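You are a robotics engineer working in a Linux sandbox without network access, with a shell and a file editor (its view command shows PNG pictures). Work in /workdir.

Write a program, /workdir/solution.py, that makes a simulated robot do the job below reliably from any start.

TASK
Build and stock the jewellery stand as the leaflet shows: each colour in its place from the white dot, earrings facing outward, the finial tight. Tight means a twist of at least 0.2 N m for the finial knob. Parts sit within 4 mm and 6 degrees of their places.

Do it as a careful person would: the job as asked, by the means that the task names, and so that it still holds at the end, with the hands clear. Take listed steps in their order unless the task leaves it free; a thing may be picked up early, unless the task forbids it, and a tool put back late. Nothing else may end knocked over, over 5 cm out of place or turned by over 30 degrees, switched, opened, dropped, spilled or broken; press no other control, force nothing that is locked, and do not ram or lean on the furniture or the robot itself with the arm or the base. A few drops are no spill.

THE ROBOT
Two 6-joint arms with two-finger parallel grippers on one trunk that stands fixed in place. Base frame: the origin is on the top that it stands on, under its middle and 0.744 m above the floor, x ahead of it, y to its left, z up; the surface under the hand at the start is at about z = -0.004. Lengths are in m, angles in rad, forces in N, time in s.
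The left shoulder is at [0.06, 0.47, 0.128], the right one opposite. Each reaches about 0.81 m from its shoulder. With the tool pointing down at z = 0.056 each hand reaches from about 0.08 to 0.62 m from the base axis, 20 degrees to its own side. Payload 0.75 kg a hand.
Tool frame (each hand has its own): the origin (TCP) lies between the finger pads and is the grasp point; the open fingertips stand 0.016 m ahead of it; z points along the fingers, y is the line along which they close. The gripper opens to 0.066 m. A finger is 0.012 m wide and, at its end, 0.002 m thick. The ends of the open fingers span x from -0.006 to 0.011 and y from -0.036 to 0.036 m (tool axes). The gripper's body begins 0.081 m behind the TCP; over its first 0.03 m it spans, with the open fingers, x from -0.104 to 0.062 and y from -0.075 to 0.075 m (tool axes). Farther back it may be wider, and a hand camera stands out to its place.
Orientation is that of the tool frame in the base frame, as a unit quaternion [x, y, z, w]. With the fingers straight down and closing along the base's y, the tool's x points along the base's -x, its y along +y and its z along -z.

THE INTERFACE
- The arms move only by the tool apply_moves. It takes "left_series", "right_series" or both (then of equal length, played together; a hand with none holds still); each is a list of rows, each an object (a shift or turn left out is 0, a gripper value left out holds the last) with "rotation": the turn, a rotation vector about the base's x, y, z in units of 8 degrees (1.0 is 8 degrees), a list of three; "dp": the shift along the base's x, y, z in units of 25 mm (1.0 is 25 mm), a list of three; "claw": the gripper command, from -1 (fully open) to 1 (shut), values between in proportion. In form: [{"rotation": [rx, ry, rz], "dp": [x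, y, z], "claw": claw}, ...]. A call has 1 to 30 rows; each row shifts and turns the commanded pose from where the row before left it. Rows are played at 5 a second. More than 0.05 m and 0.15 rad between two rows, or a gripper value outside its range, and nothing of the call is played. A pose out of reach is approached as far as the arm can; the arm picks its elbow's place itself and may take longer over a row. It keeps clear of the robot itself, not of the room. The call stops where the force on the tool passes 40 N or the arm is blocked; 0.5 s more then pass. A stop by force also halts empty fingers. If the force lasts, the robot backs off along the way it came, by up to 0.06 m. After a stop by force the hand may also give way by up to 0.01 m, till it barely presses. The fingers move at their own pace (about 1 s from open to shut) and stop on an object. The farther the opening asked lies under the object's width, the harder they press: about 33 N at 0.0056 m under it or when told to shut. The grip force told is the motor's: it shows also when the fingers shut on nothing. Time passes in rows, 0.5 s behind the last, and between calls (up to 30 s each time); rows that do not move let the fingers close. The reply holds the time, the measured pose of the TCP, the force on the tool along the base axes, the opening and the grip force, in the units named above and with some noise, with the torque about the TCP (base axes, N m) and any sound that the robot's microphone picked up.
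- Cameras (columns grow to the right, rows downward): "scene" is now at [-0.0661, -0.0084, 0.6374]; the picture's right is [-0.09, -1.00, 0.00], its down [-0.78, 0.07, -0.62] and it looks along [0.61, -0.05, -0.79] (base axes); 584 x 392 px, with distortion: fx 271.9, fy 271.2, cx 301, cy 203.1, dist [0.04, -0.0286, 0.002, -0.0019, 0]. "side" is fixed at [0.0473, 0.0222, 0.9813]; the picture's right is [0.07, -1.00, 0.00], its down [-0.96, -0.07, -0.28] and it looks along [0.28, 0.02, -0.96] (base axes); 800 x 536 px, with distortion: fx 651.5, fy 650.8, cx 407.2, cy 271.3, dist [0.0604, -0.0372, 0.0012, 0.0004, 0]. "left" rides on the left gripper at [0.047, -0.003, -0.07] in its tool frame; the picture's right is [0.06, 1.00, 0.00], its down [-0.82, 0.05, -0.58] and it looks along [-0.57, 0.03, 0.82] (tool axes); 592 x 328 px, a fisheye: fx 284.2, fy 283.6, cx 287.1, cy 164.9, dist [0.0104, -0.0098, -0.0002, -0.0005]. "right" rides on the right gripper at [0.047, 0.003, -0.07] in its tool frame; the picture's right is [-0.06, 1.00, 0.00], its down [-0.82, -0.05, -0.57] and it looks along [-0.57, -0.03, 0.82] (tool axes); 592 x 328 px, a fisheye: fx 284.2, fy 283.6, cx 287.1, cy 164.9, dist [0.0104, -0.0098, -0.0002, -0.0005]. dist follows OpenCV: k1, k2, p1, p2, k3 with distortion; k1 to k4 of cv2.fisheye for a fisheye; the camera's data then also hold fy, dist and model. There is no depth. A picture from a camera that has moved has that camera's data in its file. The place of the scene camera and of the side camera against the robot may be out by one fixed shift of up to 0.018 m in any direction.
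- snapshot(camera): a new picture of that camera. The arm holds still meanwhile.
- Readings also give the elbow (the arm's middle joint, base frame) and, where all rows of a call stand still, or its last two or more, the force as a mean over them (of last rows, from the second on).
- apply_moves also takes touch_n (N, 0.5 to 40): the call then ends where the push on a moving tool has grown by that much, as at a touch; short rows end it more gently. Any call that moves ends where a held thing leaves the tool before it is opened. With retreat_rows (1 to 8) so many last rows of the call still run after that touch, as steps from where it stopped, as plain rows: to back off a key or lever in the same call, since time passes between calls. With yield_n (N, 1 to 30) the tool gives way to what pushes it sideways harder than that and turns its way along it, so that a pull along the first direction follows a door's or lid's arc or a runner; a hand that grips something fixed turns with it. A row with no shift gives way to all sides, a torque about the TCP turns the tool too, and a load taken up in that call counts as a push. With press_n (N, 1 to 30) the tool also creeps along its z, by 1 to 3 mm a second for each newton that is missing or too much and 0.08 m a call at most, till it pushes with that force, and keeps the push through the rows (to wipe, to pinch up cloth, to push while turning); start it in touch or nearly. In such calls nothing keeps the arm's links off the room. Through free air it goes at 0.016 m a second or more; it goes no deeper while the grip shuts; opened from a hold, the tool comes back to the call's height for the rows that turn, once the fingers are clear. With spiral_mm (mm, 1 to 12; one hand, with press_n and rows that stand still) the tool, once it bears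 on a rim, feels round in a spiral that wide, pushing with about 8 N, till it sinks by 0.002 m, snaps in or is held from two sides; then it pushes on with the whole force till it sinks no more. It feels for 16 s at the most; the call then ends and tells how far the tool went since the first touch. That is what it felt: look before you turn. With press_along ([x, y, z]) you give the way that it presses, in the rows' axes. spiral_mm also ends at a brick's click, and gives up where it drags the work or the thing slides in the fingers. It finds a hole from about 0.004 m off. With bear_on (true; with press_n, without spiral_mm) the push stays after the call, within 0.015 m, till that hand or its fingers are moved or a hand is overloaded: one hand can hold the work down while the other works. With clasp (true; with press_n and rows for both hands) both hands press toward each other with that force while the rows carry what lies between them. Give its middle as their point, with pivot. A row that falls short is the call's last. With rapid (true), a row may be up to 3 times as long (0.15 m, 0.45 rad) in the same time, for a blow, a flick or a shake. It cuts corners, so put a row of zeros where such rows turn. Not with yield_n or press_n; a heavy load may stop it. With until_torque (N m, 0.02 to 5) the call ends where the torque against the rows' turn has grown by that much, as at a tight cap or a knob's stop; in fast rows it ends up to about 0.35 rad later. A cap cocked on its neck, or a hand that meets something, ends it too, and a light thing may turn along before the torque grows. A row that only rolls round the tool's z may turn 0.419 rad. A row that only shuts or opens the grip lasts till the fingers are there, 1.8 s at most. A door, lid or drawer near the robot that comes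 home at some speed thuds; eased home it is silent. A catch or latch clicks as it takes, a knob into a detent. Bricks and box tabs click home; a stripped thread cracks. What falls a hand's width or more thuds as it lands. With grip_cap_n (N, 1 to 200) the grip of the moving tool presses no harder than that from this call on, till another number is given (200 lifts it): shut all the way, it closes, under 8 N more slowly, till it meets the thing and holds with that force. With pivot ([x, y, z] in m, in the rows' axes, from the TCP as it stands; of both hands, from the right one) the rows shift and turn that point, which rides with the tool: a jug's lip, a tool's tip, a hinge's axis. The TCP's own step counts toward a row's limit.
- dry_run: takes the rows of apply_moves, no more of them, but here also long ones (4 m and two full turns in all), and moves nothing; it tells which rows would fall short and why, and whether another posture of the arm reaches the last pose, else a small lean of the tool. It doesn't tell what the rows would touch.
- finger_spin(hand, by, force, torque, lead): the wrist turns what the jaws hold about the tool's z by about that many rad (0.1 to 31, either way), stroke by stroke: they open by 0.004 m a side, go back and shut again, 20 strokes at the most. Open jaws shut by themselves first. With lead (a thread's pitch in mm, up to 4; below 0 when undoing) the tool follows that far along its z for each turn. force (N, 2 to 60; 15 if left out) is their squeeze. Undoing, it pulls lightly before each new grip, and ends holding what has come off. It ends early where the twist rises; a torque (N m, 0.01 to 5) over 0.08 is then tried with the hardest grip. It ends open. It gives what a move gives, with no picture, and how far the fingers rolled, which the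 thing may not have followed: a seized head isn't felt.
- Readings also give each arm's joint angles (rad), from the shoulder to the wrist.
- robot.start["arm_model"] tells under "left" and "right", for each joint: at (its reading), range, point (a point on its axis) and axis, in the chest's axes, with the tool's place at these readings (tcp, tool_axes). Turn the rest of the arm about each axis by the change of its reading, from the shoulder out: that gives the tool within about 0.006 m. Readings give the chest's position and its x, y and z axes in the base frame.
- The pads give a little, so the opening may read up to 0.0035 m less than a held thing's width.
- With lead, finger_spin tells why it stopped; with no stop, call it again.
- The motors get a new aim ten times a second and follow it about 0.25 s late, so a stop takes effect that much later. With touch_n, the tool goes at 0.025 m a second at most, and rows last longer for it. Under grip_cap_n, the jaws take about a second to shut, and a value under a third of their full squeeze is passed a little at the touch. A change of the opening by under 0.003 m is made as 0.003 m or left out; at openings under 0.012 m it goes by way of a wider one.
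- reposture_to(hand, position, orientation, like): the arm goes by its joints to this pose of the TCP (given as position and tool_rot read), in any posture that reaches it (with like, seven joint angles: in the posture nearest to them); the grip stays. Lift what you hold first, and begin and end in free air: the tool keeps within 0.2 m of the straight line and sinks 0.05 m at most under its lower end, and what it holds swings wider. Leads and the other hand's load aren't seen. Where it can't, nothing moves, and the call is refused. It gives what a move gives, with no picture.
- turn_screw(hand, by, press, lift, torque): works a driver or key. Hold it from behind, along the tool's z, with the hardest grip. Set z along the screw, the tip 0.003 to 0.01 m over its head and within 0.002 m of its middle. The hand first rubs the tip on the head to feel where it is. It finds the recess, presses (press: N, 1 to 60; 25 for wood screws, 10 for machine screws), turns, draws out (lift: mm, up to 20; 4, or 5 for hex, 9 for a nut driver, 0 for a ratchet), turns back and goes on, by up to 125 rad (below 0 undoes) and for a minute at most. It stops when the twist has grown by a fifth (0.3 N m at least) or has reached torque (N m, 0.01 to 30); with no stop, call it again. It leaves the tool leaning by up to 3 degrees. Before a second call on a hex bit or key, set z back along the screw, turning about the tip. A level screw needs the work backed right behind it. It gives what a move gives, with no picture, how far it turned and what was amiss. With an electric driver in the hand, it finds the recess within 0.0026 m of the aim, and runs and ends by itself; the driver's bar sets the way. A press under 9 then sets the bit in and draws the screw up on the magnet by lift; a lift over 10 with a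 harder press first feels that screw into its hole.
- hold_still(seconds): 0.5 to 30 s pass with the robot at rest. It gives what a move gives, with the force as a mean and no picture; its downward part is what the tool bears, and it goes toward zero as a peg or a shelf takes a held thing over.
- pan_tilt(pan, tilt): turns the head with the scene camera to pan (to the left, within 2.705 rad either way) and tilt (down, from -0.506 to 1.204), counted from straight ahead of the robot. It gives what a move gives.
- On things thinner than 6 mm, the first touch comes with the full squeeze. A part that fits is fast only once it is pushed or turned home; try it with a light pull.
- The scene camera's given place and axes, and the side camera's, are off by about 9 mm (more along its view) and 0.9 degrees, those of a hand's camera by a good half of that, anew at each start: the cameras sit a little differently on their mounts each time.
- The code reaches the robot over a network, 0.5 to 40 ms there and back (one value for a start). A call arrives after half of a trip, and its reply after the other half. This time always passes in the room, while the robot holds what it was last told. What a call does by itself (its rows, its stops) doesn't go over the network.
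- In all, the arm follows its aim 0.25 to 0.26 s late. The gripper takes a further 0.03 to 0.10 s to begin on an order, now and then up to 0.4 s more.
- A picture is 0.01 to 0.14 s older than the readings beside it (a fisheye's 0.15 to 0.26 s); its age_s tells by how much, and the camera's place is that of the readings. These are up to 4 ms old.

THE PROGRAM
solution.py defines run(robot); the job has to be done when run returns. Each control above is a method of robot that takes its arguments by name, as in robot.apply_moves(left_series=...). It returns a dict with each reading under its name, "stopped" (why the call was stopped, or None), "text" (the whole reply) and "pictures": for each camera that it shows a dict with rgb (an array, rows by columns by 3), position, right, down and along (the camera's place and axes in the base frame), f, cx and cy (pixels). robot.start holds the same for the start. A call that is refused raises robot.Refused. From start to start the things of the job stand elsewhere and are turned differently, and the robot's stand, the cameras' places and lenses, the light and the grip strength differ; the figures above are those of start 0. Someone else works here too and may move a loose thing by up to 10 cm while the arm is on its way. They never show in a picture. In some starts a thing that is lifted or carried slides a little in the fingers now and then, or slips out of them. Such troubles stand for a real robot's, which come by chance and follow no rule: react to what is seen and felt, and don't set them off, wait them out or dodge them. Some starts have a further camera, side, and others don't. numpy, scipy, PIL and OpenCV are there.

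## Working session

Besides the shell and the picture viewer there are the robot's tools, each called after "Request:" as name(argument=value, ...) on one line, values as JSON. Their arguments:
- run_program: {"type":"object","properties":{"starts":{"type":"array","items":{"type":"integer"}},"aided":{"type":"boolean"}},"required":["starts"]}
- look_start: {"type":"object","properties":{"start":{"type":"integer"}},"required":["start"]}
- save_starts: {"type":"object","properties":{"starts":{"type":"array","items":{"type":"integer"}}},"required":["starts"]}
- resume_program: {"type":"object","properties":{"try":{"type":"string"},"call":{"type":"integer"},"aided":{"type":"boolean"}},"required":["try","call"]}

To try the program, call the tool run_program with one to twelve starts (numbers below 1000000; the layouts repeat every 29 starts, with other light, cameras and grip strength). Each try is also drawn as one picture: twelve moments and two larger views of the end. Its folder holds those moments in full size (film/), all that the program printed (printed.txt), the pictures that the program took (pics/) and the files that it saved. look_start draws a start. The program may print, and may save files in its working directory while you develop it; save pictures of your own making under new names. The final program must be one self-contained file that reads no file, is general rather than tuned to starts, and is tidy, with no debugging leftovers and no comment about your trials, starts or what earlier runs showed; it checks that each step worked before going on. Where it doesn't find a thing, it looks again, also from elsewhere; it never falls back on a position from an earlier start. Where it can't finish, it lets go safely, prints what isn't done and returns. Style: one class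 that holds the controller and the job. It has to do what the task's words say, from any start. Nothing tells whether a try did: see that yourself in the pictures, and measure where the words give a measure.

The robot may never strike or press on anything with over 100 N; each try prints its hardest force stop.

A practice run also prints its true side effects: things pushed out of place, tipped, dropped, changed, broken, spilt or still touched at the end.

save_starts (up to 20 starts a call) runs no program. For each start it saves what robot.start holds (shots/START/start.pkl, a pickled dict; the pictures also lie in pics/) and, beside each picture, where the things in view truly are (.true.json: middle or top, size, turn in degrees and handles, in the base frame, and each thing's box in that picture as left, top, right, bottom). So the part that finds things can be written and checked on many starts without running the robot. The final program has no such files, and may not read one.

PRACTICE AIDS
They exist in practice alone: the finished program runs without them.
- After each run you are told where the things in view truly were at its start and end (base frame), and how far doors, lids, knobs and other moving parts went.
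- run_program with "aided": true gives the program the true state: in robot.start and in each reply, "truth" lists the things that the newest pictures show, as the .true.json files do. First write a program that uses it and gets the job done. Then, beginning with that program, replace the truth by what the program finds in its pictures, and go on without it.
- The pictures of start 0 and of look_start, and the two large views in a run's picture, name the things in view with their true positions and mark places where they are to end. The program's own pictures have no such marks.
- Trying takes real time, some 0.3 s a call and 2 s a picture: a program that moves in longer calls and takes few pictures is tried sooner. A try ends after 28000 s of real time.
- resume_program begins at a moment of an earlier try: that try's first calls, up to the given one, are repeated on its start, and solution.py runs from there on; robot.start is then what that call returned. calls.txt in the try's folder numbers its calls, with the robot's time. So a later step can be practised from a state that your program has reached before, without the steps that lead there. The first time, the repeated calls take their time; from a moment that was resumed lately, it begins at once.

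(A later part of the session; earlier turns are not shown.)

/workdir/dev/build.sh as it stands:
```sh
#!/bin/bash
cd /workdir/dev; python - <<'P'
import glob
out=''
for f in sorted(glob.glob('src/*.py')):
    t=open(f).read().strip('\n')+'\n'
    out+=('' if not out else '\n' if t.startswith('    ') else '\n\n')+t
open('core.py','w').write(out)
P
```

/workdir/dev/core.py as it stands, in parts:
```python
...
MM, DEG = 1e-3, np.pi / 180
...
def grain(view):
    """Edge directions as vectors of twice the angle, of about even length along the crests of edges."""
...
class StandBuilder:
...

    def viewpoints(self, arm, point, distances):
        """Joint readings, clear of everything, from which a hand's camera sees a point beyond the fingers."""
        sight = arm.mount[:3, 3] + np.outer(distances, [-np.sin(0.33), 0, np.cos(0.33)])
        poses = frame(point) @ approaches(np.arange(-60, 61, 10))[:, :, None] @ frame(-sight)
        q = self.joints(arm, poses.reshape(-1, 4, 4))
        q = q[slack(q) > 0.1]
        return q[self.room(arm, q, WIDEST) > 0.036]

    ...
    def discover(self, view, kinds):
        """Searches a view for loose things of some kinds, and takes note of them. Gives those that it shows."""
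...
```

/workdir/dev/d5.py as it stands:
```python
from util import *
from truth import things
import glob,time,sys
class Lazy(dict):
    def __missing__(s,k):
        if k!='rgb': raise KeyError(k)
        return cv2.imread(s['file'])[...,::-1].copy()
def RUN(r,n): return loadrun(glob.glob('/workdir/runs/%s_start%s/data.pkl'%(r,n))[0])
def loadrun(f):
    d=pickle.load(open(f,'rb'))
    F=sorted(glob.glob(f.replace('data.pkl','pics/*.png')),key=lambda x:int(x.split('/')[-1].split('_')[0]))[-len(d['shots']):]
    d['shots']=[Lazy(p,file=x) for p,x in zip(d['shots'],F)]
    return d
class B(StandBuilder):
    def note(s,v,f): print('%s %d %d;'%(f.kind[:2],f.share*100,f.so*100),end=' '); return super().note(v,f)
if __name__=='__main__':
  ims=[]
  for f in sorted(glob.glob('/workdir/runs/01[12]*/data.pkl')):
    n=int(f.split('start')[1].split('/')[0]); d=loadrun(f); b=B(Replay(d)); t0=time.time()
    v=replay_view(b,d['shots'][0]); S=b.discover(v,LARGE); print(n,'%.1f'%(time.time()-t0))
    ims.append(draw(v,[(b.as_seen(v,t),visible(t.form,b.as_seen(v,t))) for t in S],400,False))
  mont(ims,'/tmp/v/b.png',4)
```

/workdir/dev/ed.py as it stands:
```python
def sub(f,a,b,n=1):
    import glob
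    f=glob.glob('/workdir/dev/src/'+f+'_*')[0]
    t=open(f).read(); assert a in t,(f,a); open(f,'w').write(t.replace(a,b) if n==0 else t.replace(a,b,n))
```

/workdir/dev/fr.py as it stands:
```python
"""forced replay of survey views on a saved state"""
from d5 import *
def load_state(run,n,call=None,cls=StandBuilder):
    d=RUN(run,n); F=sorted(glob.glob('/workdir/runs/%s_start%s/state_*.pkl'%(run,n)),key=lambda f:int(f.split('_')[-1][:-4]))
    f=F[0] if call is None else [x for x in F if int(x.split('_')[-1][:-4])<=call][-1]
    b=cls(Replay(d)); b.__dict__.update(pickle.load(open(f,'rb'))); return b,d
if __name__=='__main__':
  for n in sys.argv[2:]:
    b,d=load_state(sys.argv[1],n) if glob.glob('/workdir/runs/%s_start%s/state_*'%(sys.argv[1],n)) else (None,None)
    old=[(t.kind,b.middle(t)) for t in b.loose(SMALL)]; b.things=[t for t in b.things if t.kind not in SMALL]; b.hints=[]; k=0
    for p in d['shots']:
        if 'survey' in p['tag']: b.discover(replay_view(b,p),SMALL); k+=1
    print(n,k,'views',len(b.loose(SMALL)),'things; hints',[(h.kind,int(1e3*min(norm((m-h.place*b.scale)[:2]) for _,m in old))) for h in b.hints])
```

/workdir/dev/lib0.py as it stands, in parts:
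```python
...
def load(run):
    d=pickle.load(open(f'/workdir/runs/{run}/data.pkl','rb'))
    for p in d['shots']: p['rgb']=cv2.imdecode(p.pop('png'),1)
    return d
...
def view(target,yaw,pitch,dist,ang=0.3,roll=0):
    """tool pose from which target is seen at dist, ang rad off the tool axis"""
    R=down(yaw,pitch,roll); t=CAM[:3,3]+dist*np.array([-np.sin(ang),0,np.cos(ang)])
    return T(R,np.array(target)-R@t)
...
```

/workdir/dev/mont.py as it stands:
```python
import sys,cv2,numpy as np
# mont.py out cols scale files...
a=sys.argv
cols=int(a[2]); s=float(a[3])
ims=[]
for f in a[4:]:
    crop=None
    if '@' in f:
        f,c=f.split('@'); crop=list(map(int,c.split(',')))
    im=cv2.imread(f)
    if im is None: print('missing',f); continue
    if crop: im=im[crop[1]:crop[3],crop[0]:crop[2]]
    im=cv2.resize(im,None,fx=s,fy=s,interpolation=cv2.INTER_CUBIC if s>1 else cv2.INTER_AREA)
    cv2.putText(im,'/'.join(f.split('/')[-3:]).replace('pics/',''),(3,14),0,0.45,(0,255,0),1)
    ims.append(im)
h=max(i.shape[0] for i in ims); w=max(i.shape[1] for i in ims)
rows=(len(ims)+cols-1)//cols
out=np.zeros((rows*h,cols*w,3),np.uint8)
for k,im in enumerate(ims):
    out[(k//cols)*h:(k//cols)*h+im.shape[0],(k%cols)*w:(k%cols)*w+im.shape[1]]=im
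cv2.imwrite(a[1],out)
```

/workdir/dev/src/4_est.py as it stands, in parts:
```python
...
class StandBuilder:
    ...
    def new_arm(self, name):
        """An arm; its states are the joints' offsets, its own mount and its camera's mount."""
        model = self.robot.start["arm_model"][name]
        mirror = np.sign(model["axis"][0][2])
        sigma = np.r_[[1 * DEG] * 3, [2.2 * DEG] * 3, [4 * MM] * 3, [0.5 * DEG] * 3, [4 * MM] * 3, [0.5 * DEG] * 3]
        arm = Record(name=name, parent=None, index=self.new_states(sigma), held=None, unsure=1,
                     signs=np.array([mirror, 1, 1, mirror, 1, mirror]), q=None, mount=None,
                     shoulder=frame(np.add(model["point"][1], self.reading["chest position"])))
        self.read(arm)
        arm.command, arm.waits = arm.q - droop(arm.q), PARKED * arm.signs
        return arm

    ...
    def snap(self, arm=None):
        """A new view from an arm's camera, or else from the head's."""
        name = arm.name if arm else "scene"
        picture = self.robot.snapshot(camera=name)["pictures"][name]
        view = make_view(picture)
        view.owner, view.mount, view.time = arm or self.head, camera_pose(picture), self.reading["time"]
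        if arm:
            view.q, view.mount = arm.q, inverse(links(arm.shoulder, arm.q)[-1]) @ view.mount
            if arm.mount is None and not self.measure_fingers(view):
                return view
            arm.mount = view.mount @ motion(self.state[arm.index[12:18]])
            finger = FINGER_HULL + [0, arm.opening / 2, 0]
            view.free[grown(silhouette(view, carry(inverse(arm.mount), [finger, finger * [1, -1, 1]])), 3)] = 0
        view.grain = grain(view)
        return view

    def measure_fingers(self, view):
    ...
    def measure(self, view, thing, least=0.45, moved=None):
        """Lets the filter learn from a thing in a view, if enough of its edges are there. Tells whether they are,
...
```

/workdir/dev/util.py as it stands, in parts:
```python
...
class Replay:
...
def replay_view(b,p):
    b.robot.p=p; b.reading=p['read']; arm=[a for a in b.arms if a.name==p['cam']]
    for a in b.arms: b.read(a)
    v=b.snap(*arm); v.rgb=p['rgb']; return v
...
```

```bash
cd /workdir/dev; cat > n6.py <<'E'
import resource
def m(): return resource.getrusage(0).ru_maxrss//1024
from fr import *
print('import',m())
b,d=load_state('033',68); print('load',m())
for p in d['shots']:
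    if p['cam']=='scene': b.discover(replay_view(b,p),LARGE); print('large',m())
k=0
for p in d['shots']:
    if 'survey' in p['tag'] and k<4: b.discover(replay_view(b,p),SMALL); print('small',m()); k+=1
b.viewpoints(b.arms[0],np.array([.3,.1,0]),[.2,.24,.3]); print('viewpoints',m())
E
OPENBLAS_NUM_THREADS=1 python n6.py; cd ../runs/035_start114/pics; ls *.png | tr '\n' ' '; python /workdir/dev/mont.py /tmp/v/a.png 3 0.9 $(ls 0*_right.png | sed -n 2,7p)
```

```text
import 91
load 98
large 172
large 183
small 183
small 183
small 183
small 183
viewpoints 183
000_left.png 000_right.png 000_scene.png 000_side.png 005_scene.png 006_left.png 009_left.png 012_left.png 016_left.png 020_left.png 023_left.png 027_left.png 032_left.png 035_left.png 036_right.png 040_right.png 042_right.png 045_right.png 052_scene.png 053_left.png 056_left.png 059_left.png 063_left.png 067_left.png 069_left.png 073_left.png 077_left.png 079_left.png 080_right.png 084_right.png 086_right.png 089_right.png 091_right.png 093_right.png 097_right.png 
```

View /tmp/v/a.png

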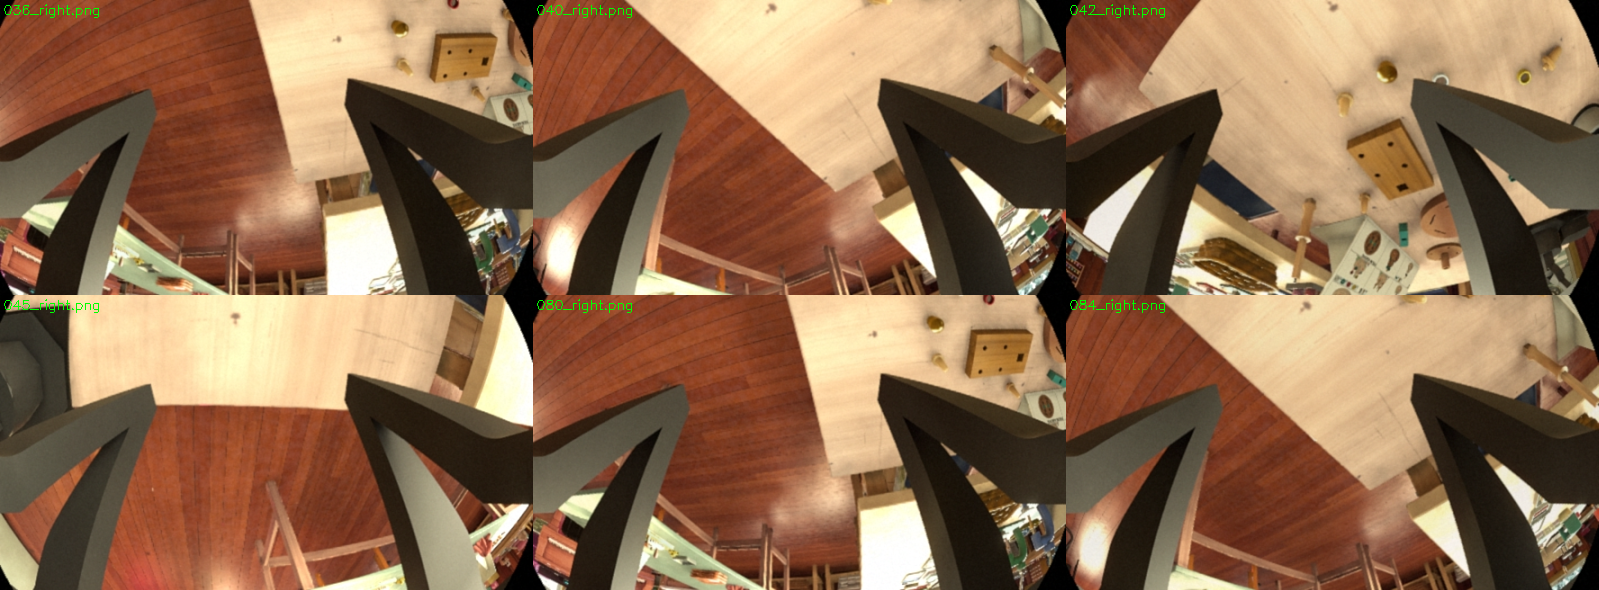

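Request:
save_starts(starts=[92,96,97,100,101,102,103,104,105,106,107,108,109,110,111,112,113,114,115,116])

```text
shots/92: start.pkl, pics/000_scene.true.json, pics/000_right.true.json, pics/000_left.true.json, pics/000_side.true.json
shots/96: start.pkl, pics/000_scene.true.json, pics/000_right.true.json, pics/000_left.true.json, pics/000_side.true.json
shots/97: start.pkl, pics/000_scene.true.json, pics/000_right.true.json, pics/000_left.true.json, pics/000_side.true.json
shots/100: start.pkl, pics/000_scene.true.json, pics/000_right.true.json, pics/000_left.true.json, pics/000_side.true.json
shots/101: start.pkl, pics/000_scene.true.json, pics/000_right.true.json, pics/000_left.true.json, pics/000_side.true.json
shots/102: start.pkl, pics/000_scene.true.json, pics/000_right.true.json, pics/000_left.true.json, pics/000_side.true.json
shots/103: start.pkl, pics/000_scene.true.json, pics/000_right.true.json, pics/000_left.true.json, pics/000_side.true.json
shots/104: start.pkl, pics/000_scene.true.json, pics/000_right.true.json, pics/000_left.true.json, pics/000_side.true.json
shots/105: start.pkl, pics/000_scene.true.json, pics/000_right.true.json, pics/000_left.true.json, pics/000_side.true.json
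shots/106: start.pkl, pics/000_scene.true.json, pics/000_right.true.json, pics/000_left.true.json, pics/000_side.true.json
shots/107: start.pkl, pics/000_scene.true.json, pics/000_right.true.json, pics/000_left.true.json, pics/000_side.true.json
shots/108: start.pkl, pics/000_scene.true.json, pics/000_right.true.json, pics/000_left.true.json, pics/000_side.true.json
shots/109: start.pkl, pics/000_scene.true.json, pics/000_right.true.json, pics/000_left.true.json, pics/000_side.true.json
shots/110: start.pkl, pics/000_scene.true.json, pics/000_right.true.json, pics/000_left.true.json, pics/000_side.true.json
shots/111: start.pkl, pics/000_scene.true.json, pics/000_right.true.json, pics/000_left.true.json, pics/000_side.true.json
shots/112: start.pkl, pics/000_scene.true.json, pics/000_right.true.json, pics/000_left.true.json, pics/000_side.true.json
shots/113: start.pkl, pics/000_scene.true.json, pics/000_right.true.json, pics/000_left.true.json, pics/000_side.true.json
shots/114: start.pkl, pics/000_scene.true.json, pics/000_right.true.json, pics/000_left.true.json, pics/000_side.true.json
shots/115: start.pkl, pics/000_scene.true.json, pics/000_right.true.json, pics/000_left.true.json, pics/000_side.true.json
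shots/116: start.pkl, pics/000_scene.true.json, pics/000_right.true.json, pics/000_left.true.json, pics/000_side.true.json
```

```bash
cd /workdir/dev; cat > n7.py <<'E'
from fr import *
import os
class X(StandBuilder):
    def match(s,v,t): s.f=super().match(v,t); return s.f
R=[]
for n in sorted(map(int,os.listdir('/workdir/shots'))):
    st=pickle.load(open('/workdir/shots/%d/start.pkl'%n,'rb'))
    for k,cam in enumerate(('left','right')):
        o=[]
        for seed in range(3):
            b=X(Replay(dict(start=st))); b.rng=np.random.default_rng(seed); b.robot.p=st['pictures'][cam]; a=b.arms[k]; v=b.snap(a); o.append((b.f.share,b.f.surprise,*b.state[a.index[12:15]]*1e3))
        o=np.array(o); R.append((o[:,0].min(),n,cam[0],o[:,0],o[o[:,0].argmax(),1:].round(1),(v.mount[:3,3]*1e3).round(0),round(v.focal[0])))
R.sort(key=lambda r:r[0])
for r in R[:22]+[r for r in R if r[1]==114]: print(*r[1:])
print(np.percentile([r[0] for r in R],[10,25,50]),np.std([r[4][1:] for r in R],0),np.mean([r[4][1:] for r in R],0),np.std([r[5] for r in R],0))
E
OPENBLAS_NUM_THREADS=1 python n7.py
```

```text
22 r [0.55 0.31 0.42] [2.3 0.  0.  0. ] [ 47.   2. -71.] 284
114 r [0.34 0.33 0.84] [ 3.8  3.5  4.2 13.2] [ 47.   3. -71.] 284
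36 r [0.97 0.97 0.69] [ 3.7 -0.2 -3.8 13.9] [ 47.   3. -71.] 284
105 l [0.69 0.96 0.79] [  4.8   3.3  -0.2 -18.8] [ 44.  -4. -66.] 284
1 r [0.88 0.72 0.88] [ 3.1  6.3  6.1 -6.5] [ 48.   3. -71.] 284
27 r [0.8  0.79 0.74] [ 1.7 -2.1  0.4  5.8] [ 48.   3. -71.] 284
92 l [0.93 0.93 0.78] [  4.4   1.4  -0.7 -17.5] [ 45.  -4. -67.] 284
16 r [0.78 0.78 0.78] [ 1.8  0.2  2.7 -5.4] [ 48.   3. -71.] 284
92 r [0.78 0.78 0.78] [ 1.6  2.9  2.8 -1.5] [ 47.   3. -71.] 284
25 l [0.94 0.94 0.81] [  3.3  -2.6  -3.6 -12.1] [ 47.  -4. -70.] 284
13 r [0.97 0.97 0.81] [ 3.1  6.9  2.9 -9.4] [ 48.   3. -71.] 284
14 r [0.86 0.86 0.86] [ 2.1  0.1  1.1 -7.6] [ 47.   3. -71.] 284
31 l [0.9 0.9 0.9] [ 1.8 -1.1  3.3  4.1] [ 47.  -4. -70.] 284
3 r [0.9 0.9 0.9] [ 2.8  6.7  6.4 -6.1] [ 48.   3. -71.] 284
116 l [0.9 0.9 0.9] [ 1.7  4.8 -1.8 -2.9] [ 47.  -4. -70.] 284
114 l [0.91 0.91 0.91] [ 2.6 -4.6 -0.5 -8.9] [ 47.  -4. -70.] 284
28 r [0.91 0.91 0.91] [ 1.5 -1.8  3.8  0.7] [ 47.   3. -71.] 284
101 r [0.91 0.91 0.91] [ 0.6  0.8 -2.1  0.4] [ 48.   3. -71.] 284
109 l [0.92 0.92 0.92] [ 2.7  4.3 -1.3 -9.1] [ 47.  -4. -70.] 284
12 l [0.92 0.92 0.92] [ 1.6  0.4 -4.6  1.5] [ 47.  -4. -70.] 284
115 r [0.92 0.92 0.92] [  3.    1.7  -1.4 -11.9] [ 48.   3. -71.] 284
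23 r [0.92 0.92 0.92] [ 1.8 -1.1 -6.6 -1.6] [ 48.   3. -71.] 284
114 r [0.34 0.33 0.84] [ 3.8  3.5  4.2 13.2] [ 47.   3. -71.] 284
114 l [0.91 0.91 0.91] [ 2.6 -4.6 -0.5 -8.9] [ 47.  -4. -70.] 284
[0.89 0.94 0.96] [2.96 3.26 6.12] [ 0.47  0.62 -1.56] [0.55 3.44 0.74]
```

```bash
cd /workdir/dev; cat > /tmp/e3.py <<'E'
from ed import sub
sub('4','''        sigma = np.r_[[1 * DEG] * 3, [2.2 * DEG] * 3, [4 * MM] * 3, [0.5 * DEG] * 3, [4 * MM] * 3, [0.5 * DEG] * 3]
''','''        sigma = np.repeat([1 * DEG, 2.2 * DEG, 4 * MM, 0.5 * DEG, 4 * MM, 8 * MM, 0.5 * DEG], [3, 3, 3, 3, 2, 1, 3])
''')
sub('4','''        view.grain = grain(view)
        return self.measure(view, fingers, 0.55)
''','''        view.grain, merits = grain(view), {}
        for depth in np.arange(-4, 5) * 0.005:
            self.state[arm.index[14]] = depth
            found = self.match(view, fingers)
            merits[depth] = found.share - 0.03 * found.surprise
        self.state[arm.index[14]] = max(merits, key=merits.get)
        return self.measure(view, fingers, 0.65)
''')
E
PYTHONPATH=. python /tmp/e3.py; ./build.sh; OPENBLAS_NUM_THREADS=1 python n7.py | sed -n '1,7p;$p'
```

```text
16 r [0.74 0.78 0.78] [ 1.3  0.2  2.8 -5.7] [ 48.   3. -71.] 284
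27 r [0.79 0.75 0.8 ] [ 0.8 -2.1  0.4  5.9] [ 48.   3. -71.] 284
92 r [0.78 0.78 0.78] [ 1.6  2.9  2.8 -1.5] [ 47.   3. -71.] 284
114 r [0.85 0.84 0.85] [ 1.9  3.6  4.1 13.3] [ 47.   3. -71.] 284
22 r [0.86 0.86 0.86] [ 1.4 -2.1  2.9 14.8] [ 47.   2. -71.] 284
14 r [0.86 0.86 0.86] [ 0.9  0.1  1.  -7.7] [ 47.   3. -71.] 284
1 r [0.88 0.88 0.88] [ 2.7  6.3  6.1 -6.5] [ 48.   3. -71.] 284
[0.91 0.94 0.96] [2.95 3.26 6.35] [ 0.45  0.64 -1.46] [0.55 3.44 0.74]
```

Request:
run_program(starts=[92,107,115,97,110,30,32,60,61,114], aided=true)

```text
start 92: the program ran to its end; ended at 2075 s after 1225 calls; force stops 0; side effects: none; picture: runs/037_start92/film.png
truly, at the start (base frame, m): jewellery stand base middle [0.284, 0.121, 0.01], turned -23.0 degrees; stand post middle [0.317, -0.24, 0.097], turned -73.0 degrees; ring tier middle [0.423, 0.391, 0.028], turned -72.0 degrees; header sign middle [0.546, -0.041, 0.01], turned -105.0 degrees; ring cone middle [0.223, -0.107, 0.022], turned 91.0 degrees; resin ring middle [0.278, -0.295, 0.002], turned -112.0 degrees; ring cone middle [0.21, -0.242, 0.022], turned -116.0 degrees; resin ring middle [0.091, -0.187, 0.002], turned -32.0 degrees; ring cone middle [0.294, -0.058, 0.007], turned -134.0 degrees; resin ring middle [0.173, -0.121, 0.002], turned 2.0 degrees; ring cone middle [0.254, -0.204, 0.022], turned 52.0 degrees; resin ring middle [0.453, -0.266, 0.002], turned 113.0 degrees; drop earring card middle [0.25, 0.378, 0.032], turned -114.0 degrees; drop earring card middle [0.177, 0.331, 0.032], turned -114.0 degrees; drop earring card middle [0.235, 0.463, 0.032], turned -114.0 degrees; drop earring card middle [0.221, 0.312, 0.032], turned -114.0 degrees
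truly, at the end (base frame, m): jewellery stand base middle [0.267, 0.123, 0.01], turned -37.0 degrees; stand post middle [0.267, 0.123, 0.103], turned -128.0 degrees; ring tier middle [0.267, 0.122, 0.136], turned 141.0 degrees; header sign middle [0.267, 0.123, 0.18], turned -40.0 degrees; ring cone middle [0.311, 0.127, 0.132], turned -3.0 degrees; resin ring middle [0.224, 0.117, 0.128], turned 85.0 degrees; ring cone middle [0.224, 0.118, 0.132], turned -49.0 degrees; resin ring middle [0.272, 0.079, 0.128], turned -152.0 degrees; ring cone middle [0.262, 0.166, 0.132], turned 66.0 degrees; resin ring middle [0.311, 0.128, 0.128], turned 65.0 degrees; ring cone middle [0.272, 0.079, 0.132], turned -46.0 degrees; resin ring middle [0.262, 0.166, 0.128], turned 77.0 degrees; drop earring card middle [0.2, 0.094, 0.037], turned -67.0 degrees; drop earring card middle [0.257, 0.05, 0.037], turned -7.0 degrees; drop earring card middle [0.325, 0.078, 0.037], turned 53.0 degrees; drop earring card middle [0.334, 0.151, 0.037], turned 113.0 degrees
fitted 18 cpu 94

start 107: the program ran to its end; ended at 1748 s after 1019 calls; force stops 0; side effects: none; picture: runs/037_start107/film.png
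truly, at the start (base frame, m): jewellery stand base middle [0.259, 0.082, 0.01], turned -85.0 degrees; stand post middle [0.201, -0.23, 0.093], turned 31.0 degrees; ring tier middle [0.386, 0.323, 0.027], turned -75.0 degrees; header sign middle [0.417, 0.146, 0.01], turned -40.0 degrees; ring cone middle [0.238, -0.086, 0.021], turned 168.0 degrees; resin ring middle [0.11, 0.031, 0.002], turned 164.0 degrees; ring cone middle [0.18, -0.145, 0.021], turned -131.0 degrees; resin ring middle [0.091, 0.123, 0.002], turned 25.0 degrees; ring cone middle [0.379, -0.258, 0.021], turned 128.0 degrees; resin ring middle [0.187, -0.05, 0.002], turned -3.0 degrees; ring cone middle [0.518, -0.109, 0.007], turned -9.0 degrees; resin ring middle [0.473, -0.054, 0.002], turned 12.0 degrees; drop earring card middle [0.241, 0.333, 0.031], turned -93.0 degrees; drop earring card middle [0.192, 0.267, 0.031], turned -93.0 degrees; drop earring card middle [0.199, 0.404, 0.031], turned -93.0 degrees; drop earring card middle [0.237, 0.265, 0.031], turned -93.0 degrees
truly, at the end (base frame, m): jewellery stand base middle [0.252, 0.088, 0.01], turned -148.0 degrees; stand post middle [0.252, 0.088, 0.098], turned -60.0 degrees; ring tier middle [0.252, 0.088, 0.13], turned 117.0 degrees; header sign middle [0.252, 0.088, 0.172], turned -153.0 degrees; ring cone middle [0.265, 0.127, 0.127], turned 119.0 degrees; resin ring middle [0.265, 0.127, 0.123], turned 90.0 degrees; ring cone middle [0.292, 0.074, 0.127], turned 97.0 degrees; resin ring middle [0.214, 0.102, 0.123], turned 103.0 degrees; ring cone middle [0.213, 0.101, 0.127], turned 179.0 degrees; resin ring middle [0.239, 0.049, 0.123], turned -106.0 degrees; ring cone middle [0.239, 0.048, 0.127], turned -134.0 degrees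; resin ring middle [0.291, 0.074, 0.123], turned -121.0 degrees; drop earring card middle [0.249, 0.158, 0.035], turned -178.0 degrees; drop earring card middle [0.191, 0.12, 0.035], turned -118.0 degrees; drop earring card middle [0.193, 0.05, 0.035], turned -58.0 degrees; drop earring card middle [0.255, 0.017, 0.035], turned 2.0 degrees
fitted 18 cpu 71

start 115: the program ran to its end; ended at 2064 s after 1169 calls; force stops 0; side effects: none; picture: runs/037_start115/film.png
truly, at the start (base frame, m): jewellery stand base middle [0.184, 0.036, 0.011], turned 84.0 degrees; stand post middle [0.505, -0.133, 0.097], turned 25.0 degrees; ring tier middle [0.386, 0.32, 0.029], turned -124.0 degrees; header sign middle [0.524, -0.017, 0.011], turned -85.0 degrees; ring cone middle [0.306, -0.254, 0.023], turned -38.0 degrees; resin ring middle [0.242, -0.307, 0.003], turned 78.0 degrees; ring cone middle [0.383, -0.003, 0.023], turned -116.0 degrees; resin ring middle [0.361, 0.108, 0.003], turned -32.0 degrees; ring cone middle [0.345, 0.146, 0.008], turned -19.0 degrees; resin ring middle [0.185, -0.18, 0.003], turned 62.0 degrees; ring cone middle [0.423, -0.353, 0.008], turned -177.0 degrees; resin ring middle [0.324, -0.109, 0.003], turned 55.0 degrees; drop earring card middle [0.244, 0.276, 0.033], turned -95.0 degrees; drop earring card middle [0.19, 0.209, 0.033], turned -95.0 degrees; drop earring card middle [0.203, 0.352, 0.033], turned -95.0 degrees; drop earring card middle [0.237, 0.205, 0.033], turned -95.0 degrees
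truly, at the end (base frame, m): jewellery stand base middle [0.193, 0.026, 0.011], turned 4.0 degrees; stand post middle [0.193, 0.026, 0.103], turned -88.0 degrees; ring tier middle [0.193, 0.025, 0.137], turned -179.0 degrees; header sign middle [0.193, 0.025, 0.181], turned -180.0 degrees; ring cone middle [0.162, 0.055, 0.133], turned -60.0 degrees; resin ring middle [0.162, -0.006, 0.129], turned -86.0 degrees; ring cone middle [0.223, 0.056, 0.133], turned -122.0 degrees; resin ring middle [0.224, -0.005, 0.129], turned -173.0 degrees; ring cone middle [0.224, -0.005, 0.133], turned 49.0 degrees; resin ring middle [0.224, 0.057, 0.129], turned -92.0 degrees; ring cone middle [0.163, -0.006, 0.133], turned -31.0 degrees; resin ring middle [0.161, 0.056, 0.129], turned 100.0 degrees; drop earring card middle [0.161, -0.04, 0.038], turned -26.0 degrees; drop earring card middle [0.234, -0.035, 0.038], turned 34.0 degrees; drop earring card middle [0.266, 0.031, 0.038], turned 94.0 degrees; drop earring card middle [0.225, 0.091, 0.038], turned 154.0 degrees
fitted 18 cpu 85

start 97: the program ran to its end; ended at 750 s after 361 calls; force stops 0; side effects: none; picture: runs/037_start97/film.png
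truly, at the start (base frame, m): jewellery stand base middle [0.35, 0.113, 0.005], turned -96.0 degrees; stand post middle [0.337, -0.165, 0.09], turned 175.0 degrees; ring tier middle [0.463, 0.358, 0.022], turned -66.0 degrees; header sign middle [0.506, 0.047, 0.005], turned -83.0 degrees; ring cone middle [0.247, -0.035, 0.017], turned -164.0 degrees; resin ring middle [0.596, -0.092, -0.003], turned -170.0 degrees; ring cone middle [0.312, -0.267, 0.017], turned 63.0 degrees; resin ring middle [0.511, -0.244, -0.003], turned 86.0 degrees; ring cone middle [0.333, -0.317, 0.017], turned 61.0 degrees; resin ring middle [0.312, -0.115, -0.003], turned -83.0 degrees; ring cone middle [0.411, 0.022, 0.002], turned -72.0 degrees; resin ring middle [0.314, -0.02, -0.003], turned 118.0 degrees; drop earring card middle [0.326, 0.401, 0.026], turned -78.0 degrees; drop earring card middle [0.295, 0.323, 0.026], turned -78.0 degrees; drop earring card middle [0.266, 0.46, 0.026], turned -78.0 degrees; drop earring card middle [0.34, 0.333, 0.026], turned -78.0 degrees
truly, at the end (base frame, m): jewellery stand base middle [0.35, 0.112, 0.005], turned -96.0 degrees; stand post middle [0.35, 0.112, 0.095], turned -96.0 degrees; ring tier middle [0.35, 0.113, 0.128], turned 84.0 degrees; header sign middle [0.506, 0.047, 0.005], turned -83.0 degrees; ring cone middle [0.247, -0.035, 0.017], turned -164.0 degrees; resin ring middle [0.596, -0.092, -0.003], turned -170.0 degrees; ring cone middle [0.312, -0.267, 0.017], turned 63.0 degrees; resin ring middle [0.511, -0.244, -0.003], turned 86.0 degrees; ring cone middle [0.333, -0.317, 0.017], turned 61.0 degrees; resin ring middle [0.312, -0.115, -0.003], turned -83.0 degrees; ring cone middle [0.411, 0.022, 0.002], turned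 -72.0 degrees; resin ring middle [0.314, -0.02, -0.003], turned 118.0 degrees; drop earring card middle [0.293, 0.154, 0.031], turned -126.0 degrees; drop earring card middle [0.285, 0.084, 0.031], turned -66.0 degrees; drop earring card middle [0.342, 0.041, 0.031], turned -6.0 degrees; drop earring card middle [0.407, 0.071, 0.031], turned 54.0 degrees
cone: neither hand can bring it there; cone: neither hand can bring it there; cone: neither hand can bring it there; cone: neither hand can bring it there; cone: neither hand can bring it there; cone: neither hand can bring it there; cone: neither hand can bring it there; cone: neither hand can bring it there; Stopped at: cone (neither hand can bring it there). Not done: cone, cone, cone, cone, yellow ring, red ring, teal ring, white ring, sign, finial, tightening the finial.
fitted 8 cpu 89

start 110: the program ran to its end; ended at 1908 s after 1047 calls; force stops 0; side effects: none; picture: runs/037_start110/film.png
truly, at the start (base frame, m): jewellery stand base middle [0.274, 0.057, 0.005], turned -157.0 degrees; stand post middle [0.061, -0.171, 0.087], turned 63.0 degrees; ring tier middle [0.4, 0.334, 0.022], turned 90.0 degrees; header sign middle [0.436, 0.109, 0.005], turned -80.0 degrees; ring cone middle [0.425, -0.314, 0.016], turned 166.0 degrees; resin ring middle [0.316, -0.268, -0.003], turned 39.0 degrees; ring cone middle [0.305, -0.182, 0.002], turned 73.0 degrees; resin ring middle [0.231, -0.183, -0.003], turned -80.0 degrees; ring cone middle [0.164, -0.111, 0.016], turned 98.0 degrees; resin ring middle [0.131, -0.247, -0.003], turned 138.0 degrees; ring cone middle [0.212, -0.285, 0.016], turned -23.0 degrees; resin ring middle [0.289, -0.197, -0.003], turned 9.0 degrees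; drop earring card middle [0.237, 0.316, 0.026], turned -81.0 degrees; drop earring card middle [0.202, 0.242, 0.026], turned -81.0 degrees; drop earring card middle [0.182, 0.377, 0.026], turned -81.0 degrees; drop earring card middle [0.247, 0.248, 0.026], turned -81.0 degrees
truly, at the end (base frame, m): jewellery stand base middle [0.275, 0.057, 0.005], turned 178.0 degrees; stand post middle [0.275, 0.057, 0.093], turned -93.0 degrees; ring tier middle [0.275, 0.057, 0.125], turned -93.0 degrees; header sign middle [0.275, 0.057, 0.167], turned -4.0 degrees; ring cone middle [0.244, 0.029, 0.121], turned -81.0 degrees; resin ring middle [0.305, 0.086, 0.118], turned 130.0 degrees; ring cone middle [0.247, 0.088, 0.121], turned -164.0 degrees; resin ring middle [0.247, 0.089, 0.118], turned 55.0 degrees; ring cone middle [0.305, 0.085, 0.121], turned -170.0 degrees; resin ring middle [0.244, 0.03, 0.118], turned -144.0 degrees; ring cone middle [0.302, 0.026, 0.121], turned -165.0 degrees; resin ring middle [0.302, 0.026, 0.118], turned -99.0 degrees; drop earring card middle [0.31, 0.116, 0.03], turned 148.0 degrees; drop earring card middle [0.242, 0.118, 0.03], turned -152.0 degrees; drop earring card middle [0.205, 0.059, 0.03], turned -91.0 degrees; drop earring card middle [0.24, -0.002, 0.03], turned -32.0 degrees
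cone: it is not where it was seen; cone: it cannot be found; fitted 18 cpu 89

start 30: the program ran to its end; ended at 2182 s after 1215 calls; force stops 0; side effects: none; picture: runs/037_start30/film.png
truly, at the start (base frame, m): jewellery stand base middle [0.283, 0.044, 0.004], turned -119.0 degrees; stand post middle [0.346, -0.238, 0.091], turned -18.0 degrees; ring tier middle [0.454, 0.322, 0.022], turned -6.0 degrees; header sign middle [0.554, -0.258, 0.004], turned 99.0 degrees; ring cone middle [0.419, -0.322, 0.016], turned 140.0 degrees; resin ring middle [0.56, -0.356, -0.004], turned -142.0 degrees; ring cone middle [0.283, -0.148, 0.016], turned -177.0 degrees; resin ring middle [0.32, -0.29, -0.004], turned 75.0 degrees; ring cone middle [0.396, -0.107, 0.016], turned -9.0 degrees; resin ring middle [0.242, -0.334, -0.004], turned 7.0 degrees; ring cone middle [0.48, 0.064, 0.016], turned -109.0 degrees; resin ring middle [0.34, -0.117, -0.004], turned -140.0 degrees; drop earring card middle [0.29, 0.295, 0.026], turned -122.0 degrees; drop earring card middle [0.212, 0.26, 0.026], turned -122.0 degrees; drop earring card middle [0.288, 0.382, 0.026], turned -122.0 degrees; drop earring card middle [0.252, 0.234, 0.026], turned -122.0 degrees
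truly, at the end (base frame, m): jewellery stand base middle [0.202, 0.06, 0.004], turned -153.0 degrees; stand post middle [0.202, 0.06, 0.097], turned 25.0 degrees; ring tier middle [0.202, 0.06, 0.131], turned 24.0 degrees; header sign middle [0.202, 0.06, 0.174], turned 25.0 degrees; ring cone middle [0.186, 0.02, 0.127], turned -71.0 degrees; resin ring middle [0.217, 0.102, 0.123], turned -125.0 degrees; ring cone middle [0.161, 0.076, 0.127], turned -47.0 degrees; resin ring middle [0.161, 0.075, 0.123], turned 168.0 degrees; ring cone middle [0.217, 0.101, 0.127], turned -36.0 degrees; resin ring middle [0.186, 0.021, 0.123], turned -103.0 degrees; ring cone middle [0.243, 0.044, 0.127], turned 89.0 degrees; resin ring middle [0.242, 0.045, 0.123], turned -138.0 degrees; drop earring card middle [0.205, 0.134, 0.031], turned 177.0 degrees; drop earring card middle [0.14, 0.099, 0.031], turned -123.0 degrees; drop earring card middle [0.137, 0.027, 0.031], turned -63.0 degrees; drop earring card middle [0.198, -0.014, 0.031], turned -3.0 degrees
green card: the base is not where it was seen; post: it does not go in; cone: no free way for the right arm; cone: no free way for the right arm; cone: no free way for the right arm; fitted 18 cpu 96

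start 32: the program ran to its end; ended at 1976 s after 1121 calls; force stops 0; side effects: none; picture: runs/037_start32/film.png
truly, at the start (base frame, m): jewellery stand base middle [0.332, 0.002, 0.008], turned -94.0 degrees; stand post middle [0.231, -0.178, 0.092], turned 129.0 degrees; ring tier middle [0.437, 0.266, 0.025], turned -39.0 degrees; header sign middle [0.465, -0.01, 0.007], turned -107.0 degrees; ring cone middle [0.197, -0.081, 0.019], turned 8.0 degrees; resin ring middle [0.137, -0.106, 0.0], turned 21.0 degrees; ring cone middle [0.533, -0.196, 0.019], turned -87.0 degrees; resin ring middle [0.58, -0.285, 0.0], turned -85.0 degrees; ring cone middle [0.292, -0.175, 0.019], turned -154.0 degrees; resin ring middle [0.388, -0.398, 0.0], turned 68.0 degrees; ring cone middle [0.312, -0.344, 0.019], turned 80.0 degrees; resin ring middle [0.219, -0.126, 0.0], turned -19.0 degrees; drop earring card middle [0.26, 0.259, 0.029], turned -111.0 degrees; drop earring card middle [0.192, 0.211, 0.029], turned -111.0 degrees; drop earring card middle [0.241, 0.341, 0.029], turned -111.0 degrees; drop earring card middle [0.235, 0.195, 0.029], turned -111.0 degrees
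truly, at the end (base frame, m): jewellery stand base middle [0.333, -0.002, 0.008], turned -151.0 degrees; stand post middle [0.333, -0.002, 0.097], turned 27.0 degrees; ring tier middle [0.333, -0.003, 0.13], turned 117.0 degrees; header sign middle [0.333, -0.002, 0.172], turned -150.0 degrees; ring cone middle [0.346, 0.038, 0.126], turned -75.0 degrees; resin ring middle [0.346, 0.038, 0.122], turned -14.0 degrees; ring cone middle [0.373, -0.015, 0.126], turned -104.0 degrees; resin ring middle [0.293, 0.01, 0.122], turned 176.0 degrees; ring cone middle [0.293, 0.01, 0.126], turned 173.0 degrees; resin ring middle [0.32, -0.043, 0.122], turned -106.0 degrees; ring cone middle [0.32, -0.043, 0.126], turned -110.0 degrees; resin ring middle [0.373, -0.015, 0.122], turned -72.0 degrees; drop earring card middle [0.333, 0.069, 0.033], turned 179.0 degrees; drop earring card middle [0.273, 0.033, 0.033], turned -121.0 degrees; drop earring card middle [0.271, -0.037, 0.033], turned -61.0 degrees; drop earring card middle [0.333, -0.073, 0.033], turned -1.0 degrees
finial: it slipped from the fingers; fitted 18 cpu 85

start 60: the program ran to its end; ended at 877 s after 471 calls; force stops 0; side effects: js card yellow is still touched; picture: runs/037_start60/film.png
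truly, at the start (base frame, m): jewellery stand base middle [0.274, -0.031, 0.005], turned -92.0 degrees; stand post middle [0.356, 0.156, 0.088], turned 163.0 degrees; ring tier middle [0.377, 0.273, 0.022], turned 178.0 degrees; header sign middle [0.132, -0.215, 0.005], turned -50.0 degrees; ring cone middle [0.449, -0.246, 0.016], turned -127.0 degrees; resin ring middle [0.138, -0.325, -0.003], turned -31.0 degrees; ring cone middle [0.391, -0.328, 0.016], turned -110.0 degrees; resin ring middle [0.514, -0.262, -0.003], turned 121.0 degrees; ring cone middle [0.221, -0.255, 0.016], turned -20.0 degrees; resin ring middle [0.238, -0.435, -0.003], turned -2.0 degrees; ring cone middle [0.216, -0.305, 0.016], turned 53.0 degrees; resin ring middle [0.238, -0.367, -0.003], turned 68.0 degrees; drop earring card middle [0.25, 0.247, 0.025], turned -79.0 degrees; drop earring card middle [0.218, 0.171, 0.025], turned -79.0 degrees; drop earring card middle [0.192, 0.306, 0.025], turned -79.0 degrees; drop earring card middle [0.263, 0.18, 0.025], turned -79.0 degrees
truly, at the end (base frame, m): jewellery stand base middle [0.274, -0.032, 0.005], turned -91.0 degrees; stand post middle [0.356, 0.156, 0.088], turned 163.0 degrees; ring tier middle [0.417, 0.241, 0.022], turned 180.0 degrees; header sign middle [0.132, -0.215, 0.005], turned -50.0 degrees; ring cone middle [0.449, -0.246, 0.016], turned -127.0 degrees; resin ring middle [0.138, -0.325, -0.003], turned -31.0 degrees; ring cone middle [0.391, -0.328, 0.016], turned -110.0 degrees; resin ring middle [0.514, -0.262, -0.003], turned 121.0 degrees; ring cone middle [0.221, -0.255, 0.016], turned -20.0 degrees; resin ring middle [0.238, -0.435, -0.003], turned -2.0 degrees; ring cone middle [0.216, -0.305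, 0.016], turned 53.0 degrees; resin ring middle [0.238, -0.367, -0.003], turned 68.0 degrees; drop earring card middle [0.25, 0.247, 0.025], turned -79.0 degrees; drop earring card middle [0.218, 0.171, 0.025], turned -79.0 degrees; drop earring card middle [0.26, -0.101, 0.054], turned -6.0 degrees; drop earring card middle [0.334, -0.068, 0.03], turned 59.0 degrees
yellow card: it did not stay in its place; TypeError('D.hand_over() takes 2 positional arguments but 3 were given') ['persist', 'f', 'fit_next', 'bring']
fitted 3 cpu 75

start 61: the program ran to its end; ended at 1982 s after 1137 calls; force stops 0; side effects: none; picture: runs/037_start61/film.png
truly, at the start (base frame, m): jewellery stand base middle [0.332, 0.002, 0.008], turned -94.0 degrees; stand post middle [0.231, -0.178, 0.092], turned 129.0 degrees; ring tier middle [0.437, 0.266, 0.025], turned -39.0 degrees; header sign middle [0.465, -0.01, 0.007], turned -107.0 degrees; ring cone middle [0.197, -0.081, 0.019], turned 8.0 degrees; resin ring middle [0.137, -0.106, 0.0], turned 21.0 degrees; ring cone middle [0.533, -0.196, 0.019], turned -87.0 degrees; resin ring middle [0.579, -0.285, 0.0], turned -85.0 degrees; ring cone middle [0.292, -0.175, 0.019], turned -154.0 degrees; resin ring middle [0.388, -0.398, 0.0], turned 68.0 degrees; ring cone middle [0.312, -0.344, 0.019], turned 80.0 degrees; resin ring middle [0.219, -0.126, 0.0], turned -19.0 degrees; drop earring card middle [0.26, 0.259, 0.029], turned -111.0 degrees; drop earring card middle [0.192, 0.211, 0.029], turned -111.0 degrees; drop earring card middle [0.241, 0.341, 0.029], turned -111.0 degrees; drop earring card middle [0.235, 0.195, 0.029], turned -111.0 degrees
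truly, at the end (base frame, m): jewellery stand base middle [0.333, 0.0, 0.008], turned -139.0 degrees; stand post middle [0.333, 0.0, 0.097], turned 40.0 degrees; ring tier middle [0.333, 0.0, 0.13], turned 130.0 degrees; header sign middle [0.333, 0.0, 0.172], turned -141.0 degrees; ring cone middle [0.337, 0.042, 0.126], turned 10.0 degrees; resin ring middle [0.338, 0.042, 0.122], turned -59.0 degrees; ring cone middle [0.375, -0.004, 0.126], turned -133.0 degrees; resin ring middle [0.291, 0.003, 0.122], turned 53.0 degrees; ring cone middle [0.291, 0.004, 0.126], turned 75.0 degrees; resin ring middle [0.329, -0.041, 0.122], turned -146.0 degrees; ring cone middle [0.33, -0.042, 0.126], turned -90.0 degrees; resin ring middle [0.376, -0.005, 0.122], turned -104.0 degrees; drop earring card middle [0.319, 0.069, 0.033], turned -169.0 degrees; drop earring card middle [0.266, 0.022, 0.033], turned -109.0 degrees; drop earring card middle [0.281, -0.047, 0.033], turned -49.0 degrees; drop earring card middle [0.348, -0.069, 0.033], turned 11.0 degrees
fitted 18 cpu 78

start 114: the program ran to its end; ended at 1809 s after 1010 calls; force stops 0; side effects: none; picture: runs/037_start114/film.png
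truly, at the start (base frame, m): jewellery stand base middle [0.329, 0.156, 0.009], turned -84.0 degrees; stand post middle [0.64, -0.024, 0.096], turned -90.0 degrees; ring tier middle [0.4, 0.378, 0.027], turned -71.0 degrees; header sign middle [0.484, 0.193, 0.009], turned -104.0 degrees; ring cone middle [0.311, 0.025, 0.021], turned 82.0 degrees; resin ring middle [0.303, -0.208, 0.001], turned -130.0 degrees; ring cone middle [0.514, -0.005, 0.021], turned -122.0 degrees; resin ring middle [0.192, 0.075, 0.001], turned -16.0 degrees; ring cone middle [0.443, -0.237, 0.021], turned -47.0 degrees; resin ring middle [0.314, -0.137, 0.001], turned -177.0 degrees; ring cone middle [0.11, -0.188, 0.006], turned 133.0 degrees; resin ring middle [0.167, -0.168, 0.001], turned 95.0 degrees; drop earring card middle [0.285, 0.416, 0.031], turned -82.0 degrees; drop earring card middle [0.247, 0.339, 0.031], turned -82.0 degrees; drop earring card middle [0.227, 0.481, 0.031], turned -82.0 degrees; drop earring card middle [0.294, 0.345, 0.031], turned -82.0 degrees
truly, at the end (base frame, m): jewellery stand base middle [0.329, 0.157, 0.009], turned -91.0 degrees; stand post middle [0.329, 0.157, 0.102], turned -3.0 degrees; ring tier middle [0.328, 0.156, 0.135], turned -4.0 degrees; header sign middle [0.328, 0.157, 0.179], turned 86.0 degrees; ring cone middle [0.362, 0.185, 0.131], turned -106.0 degrees; resin ring middle [0.299, 0.191, 0.127], turned -163.0 degrees; ring cone middle [0.3, 0.19, 0.131], turned -152.0 degrees; resin ring middle [0.295, 0.129, 0.127], turned -102.0 degrees; ring cone middle [0.295, 0.128, 0.131], turned 29.0 degrees; resin ring middle [0.356, 0.124, 0.127], turned 67.0 degrees; ring cone middle [0.357, 0.123, 0.131], turned -44.0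 degrees; resin ring middle [0.363, 0.184, 0.127], turned 59.0 degrees; drop earring card middle [0.267, 0.194, 0.035], turned -121.0 degrees; drop earring card middle [0.265, 0.121, 0.035], turned -61.0 degrees; drop earring card middle [0.328, 0.084, 0.035], turned -1.0 degrees; drop earring card middle [0.39, 0.12, 0.036], turned 59.0 degrees
fitted 18 cpu 79
```

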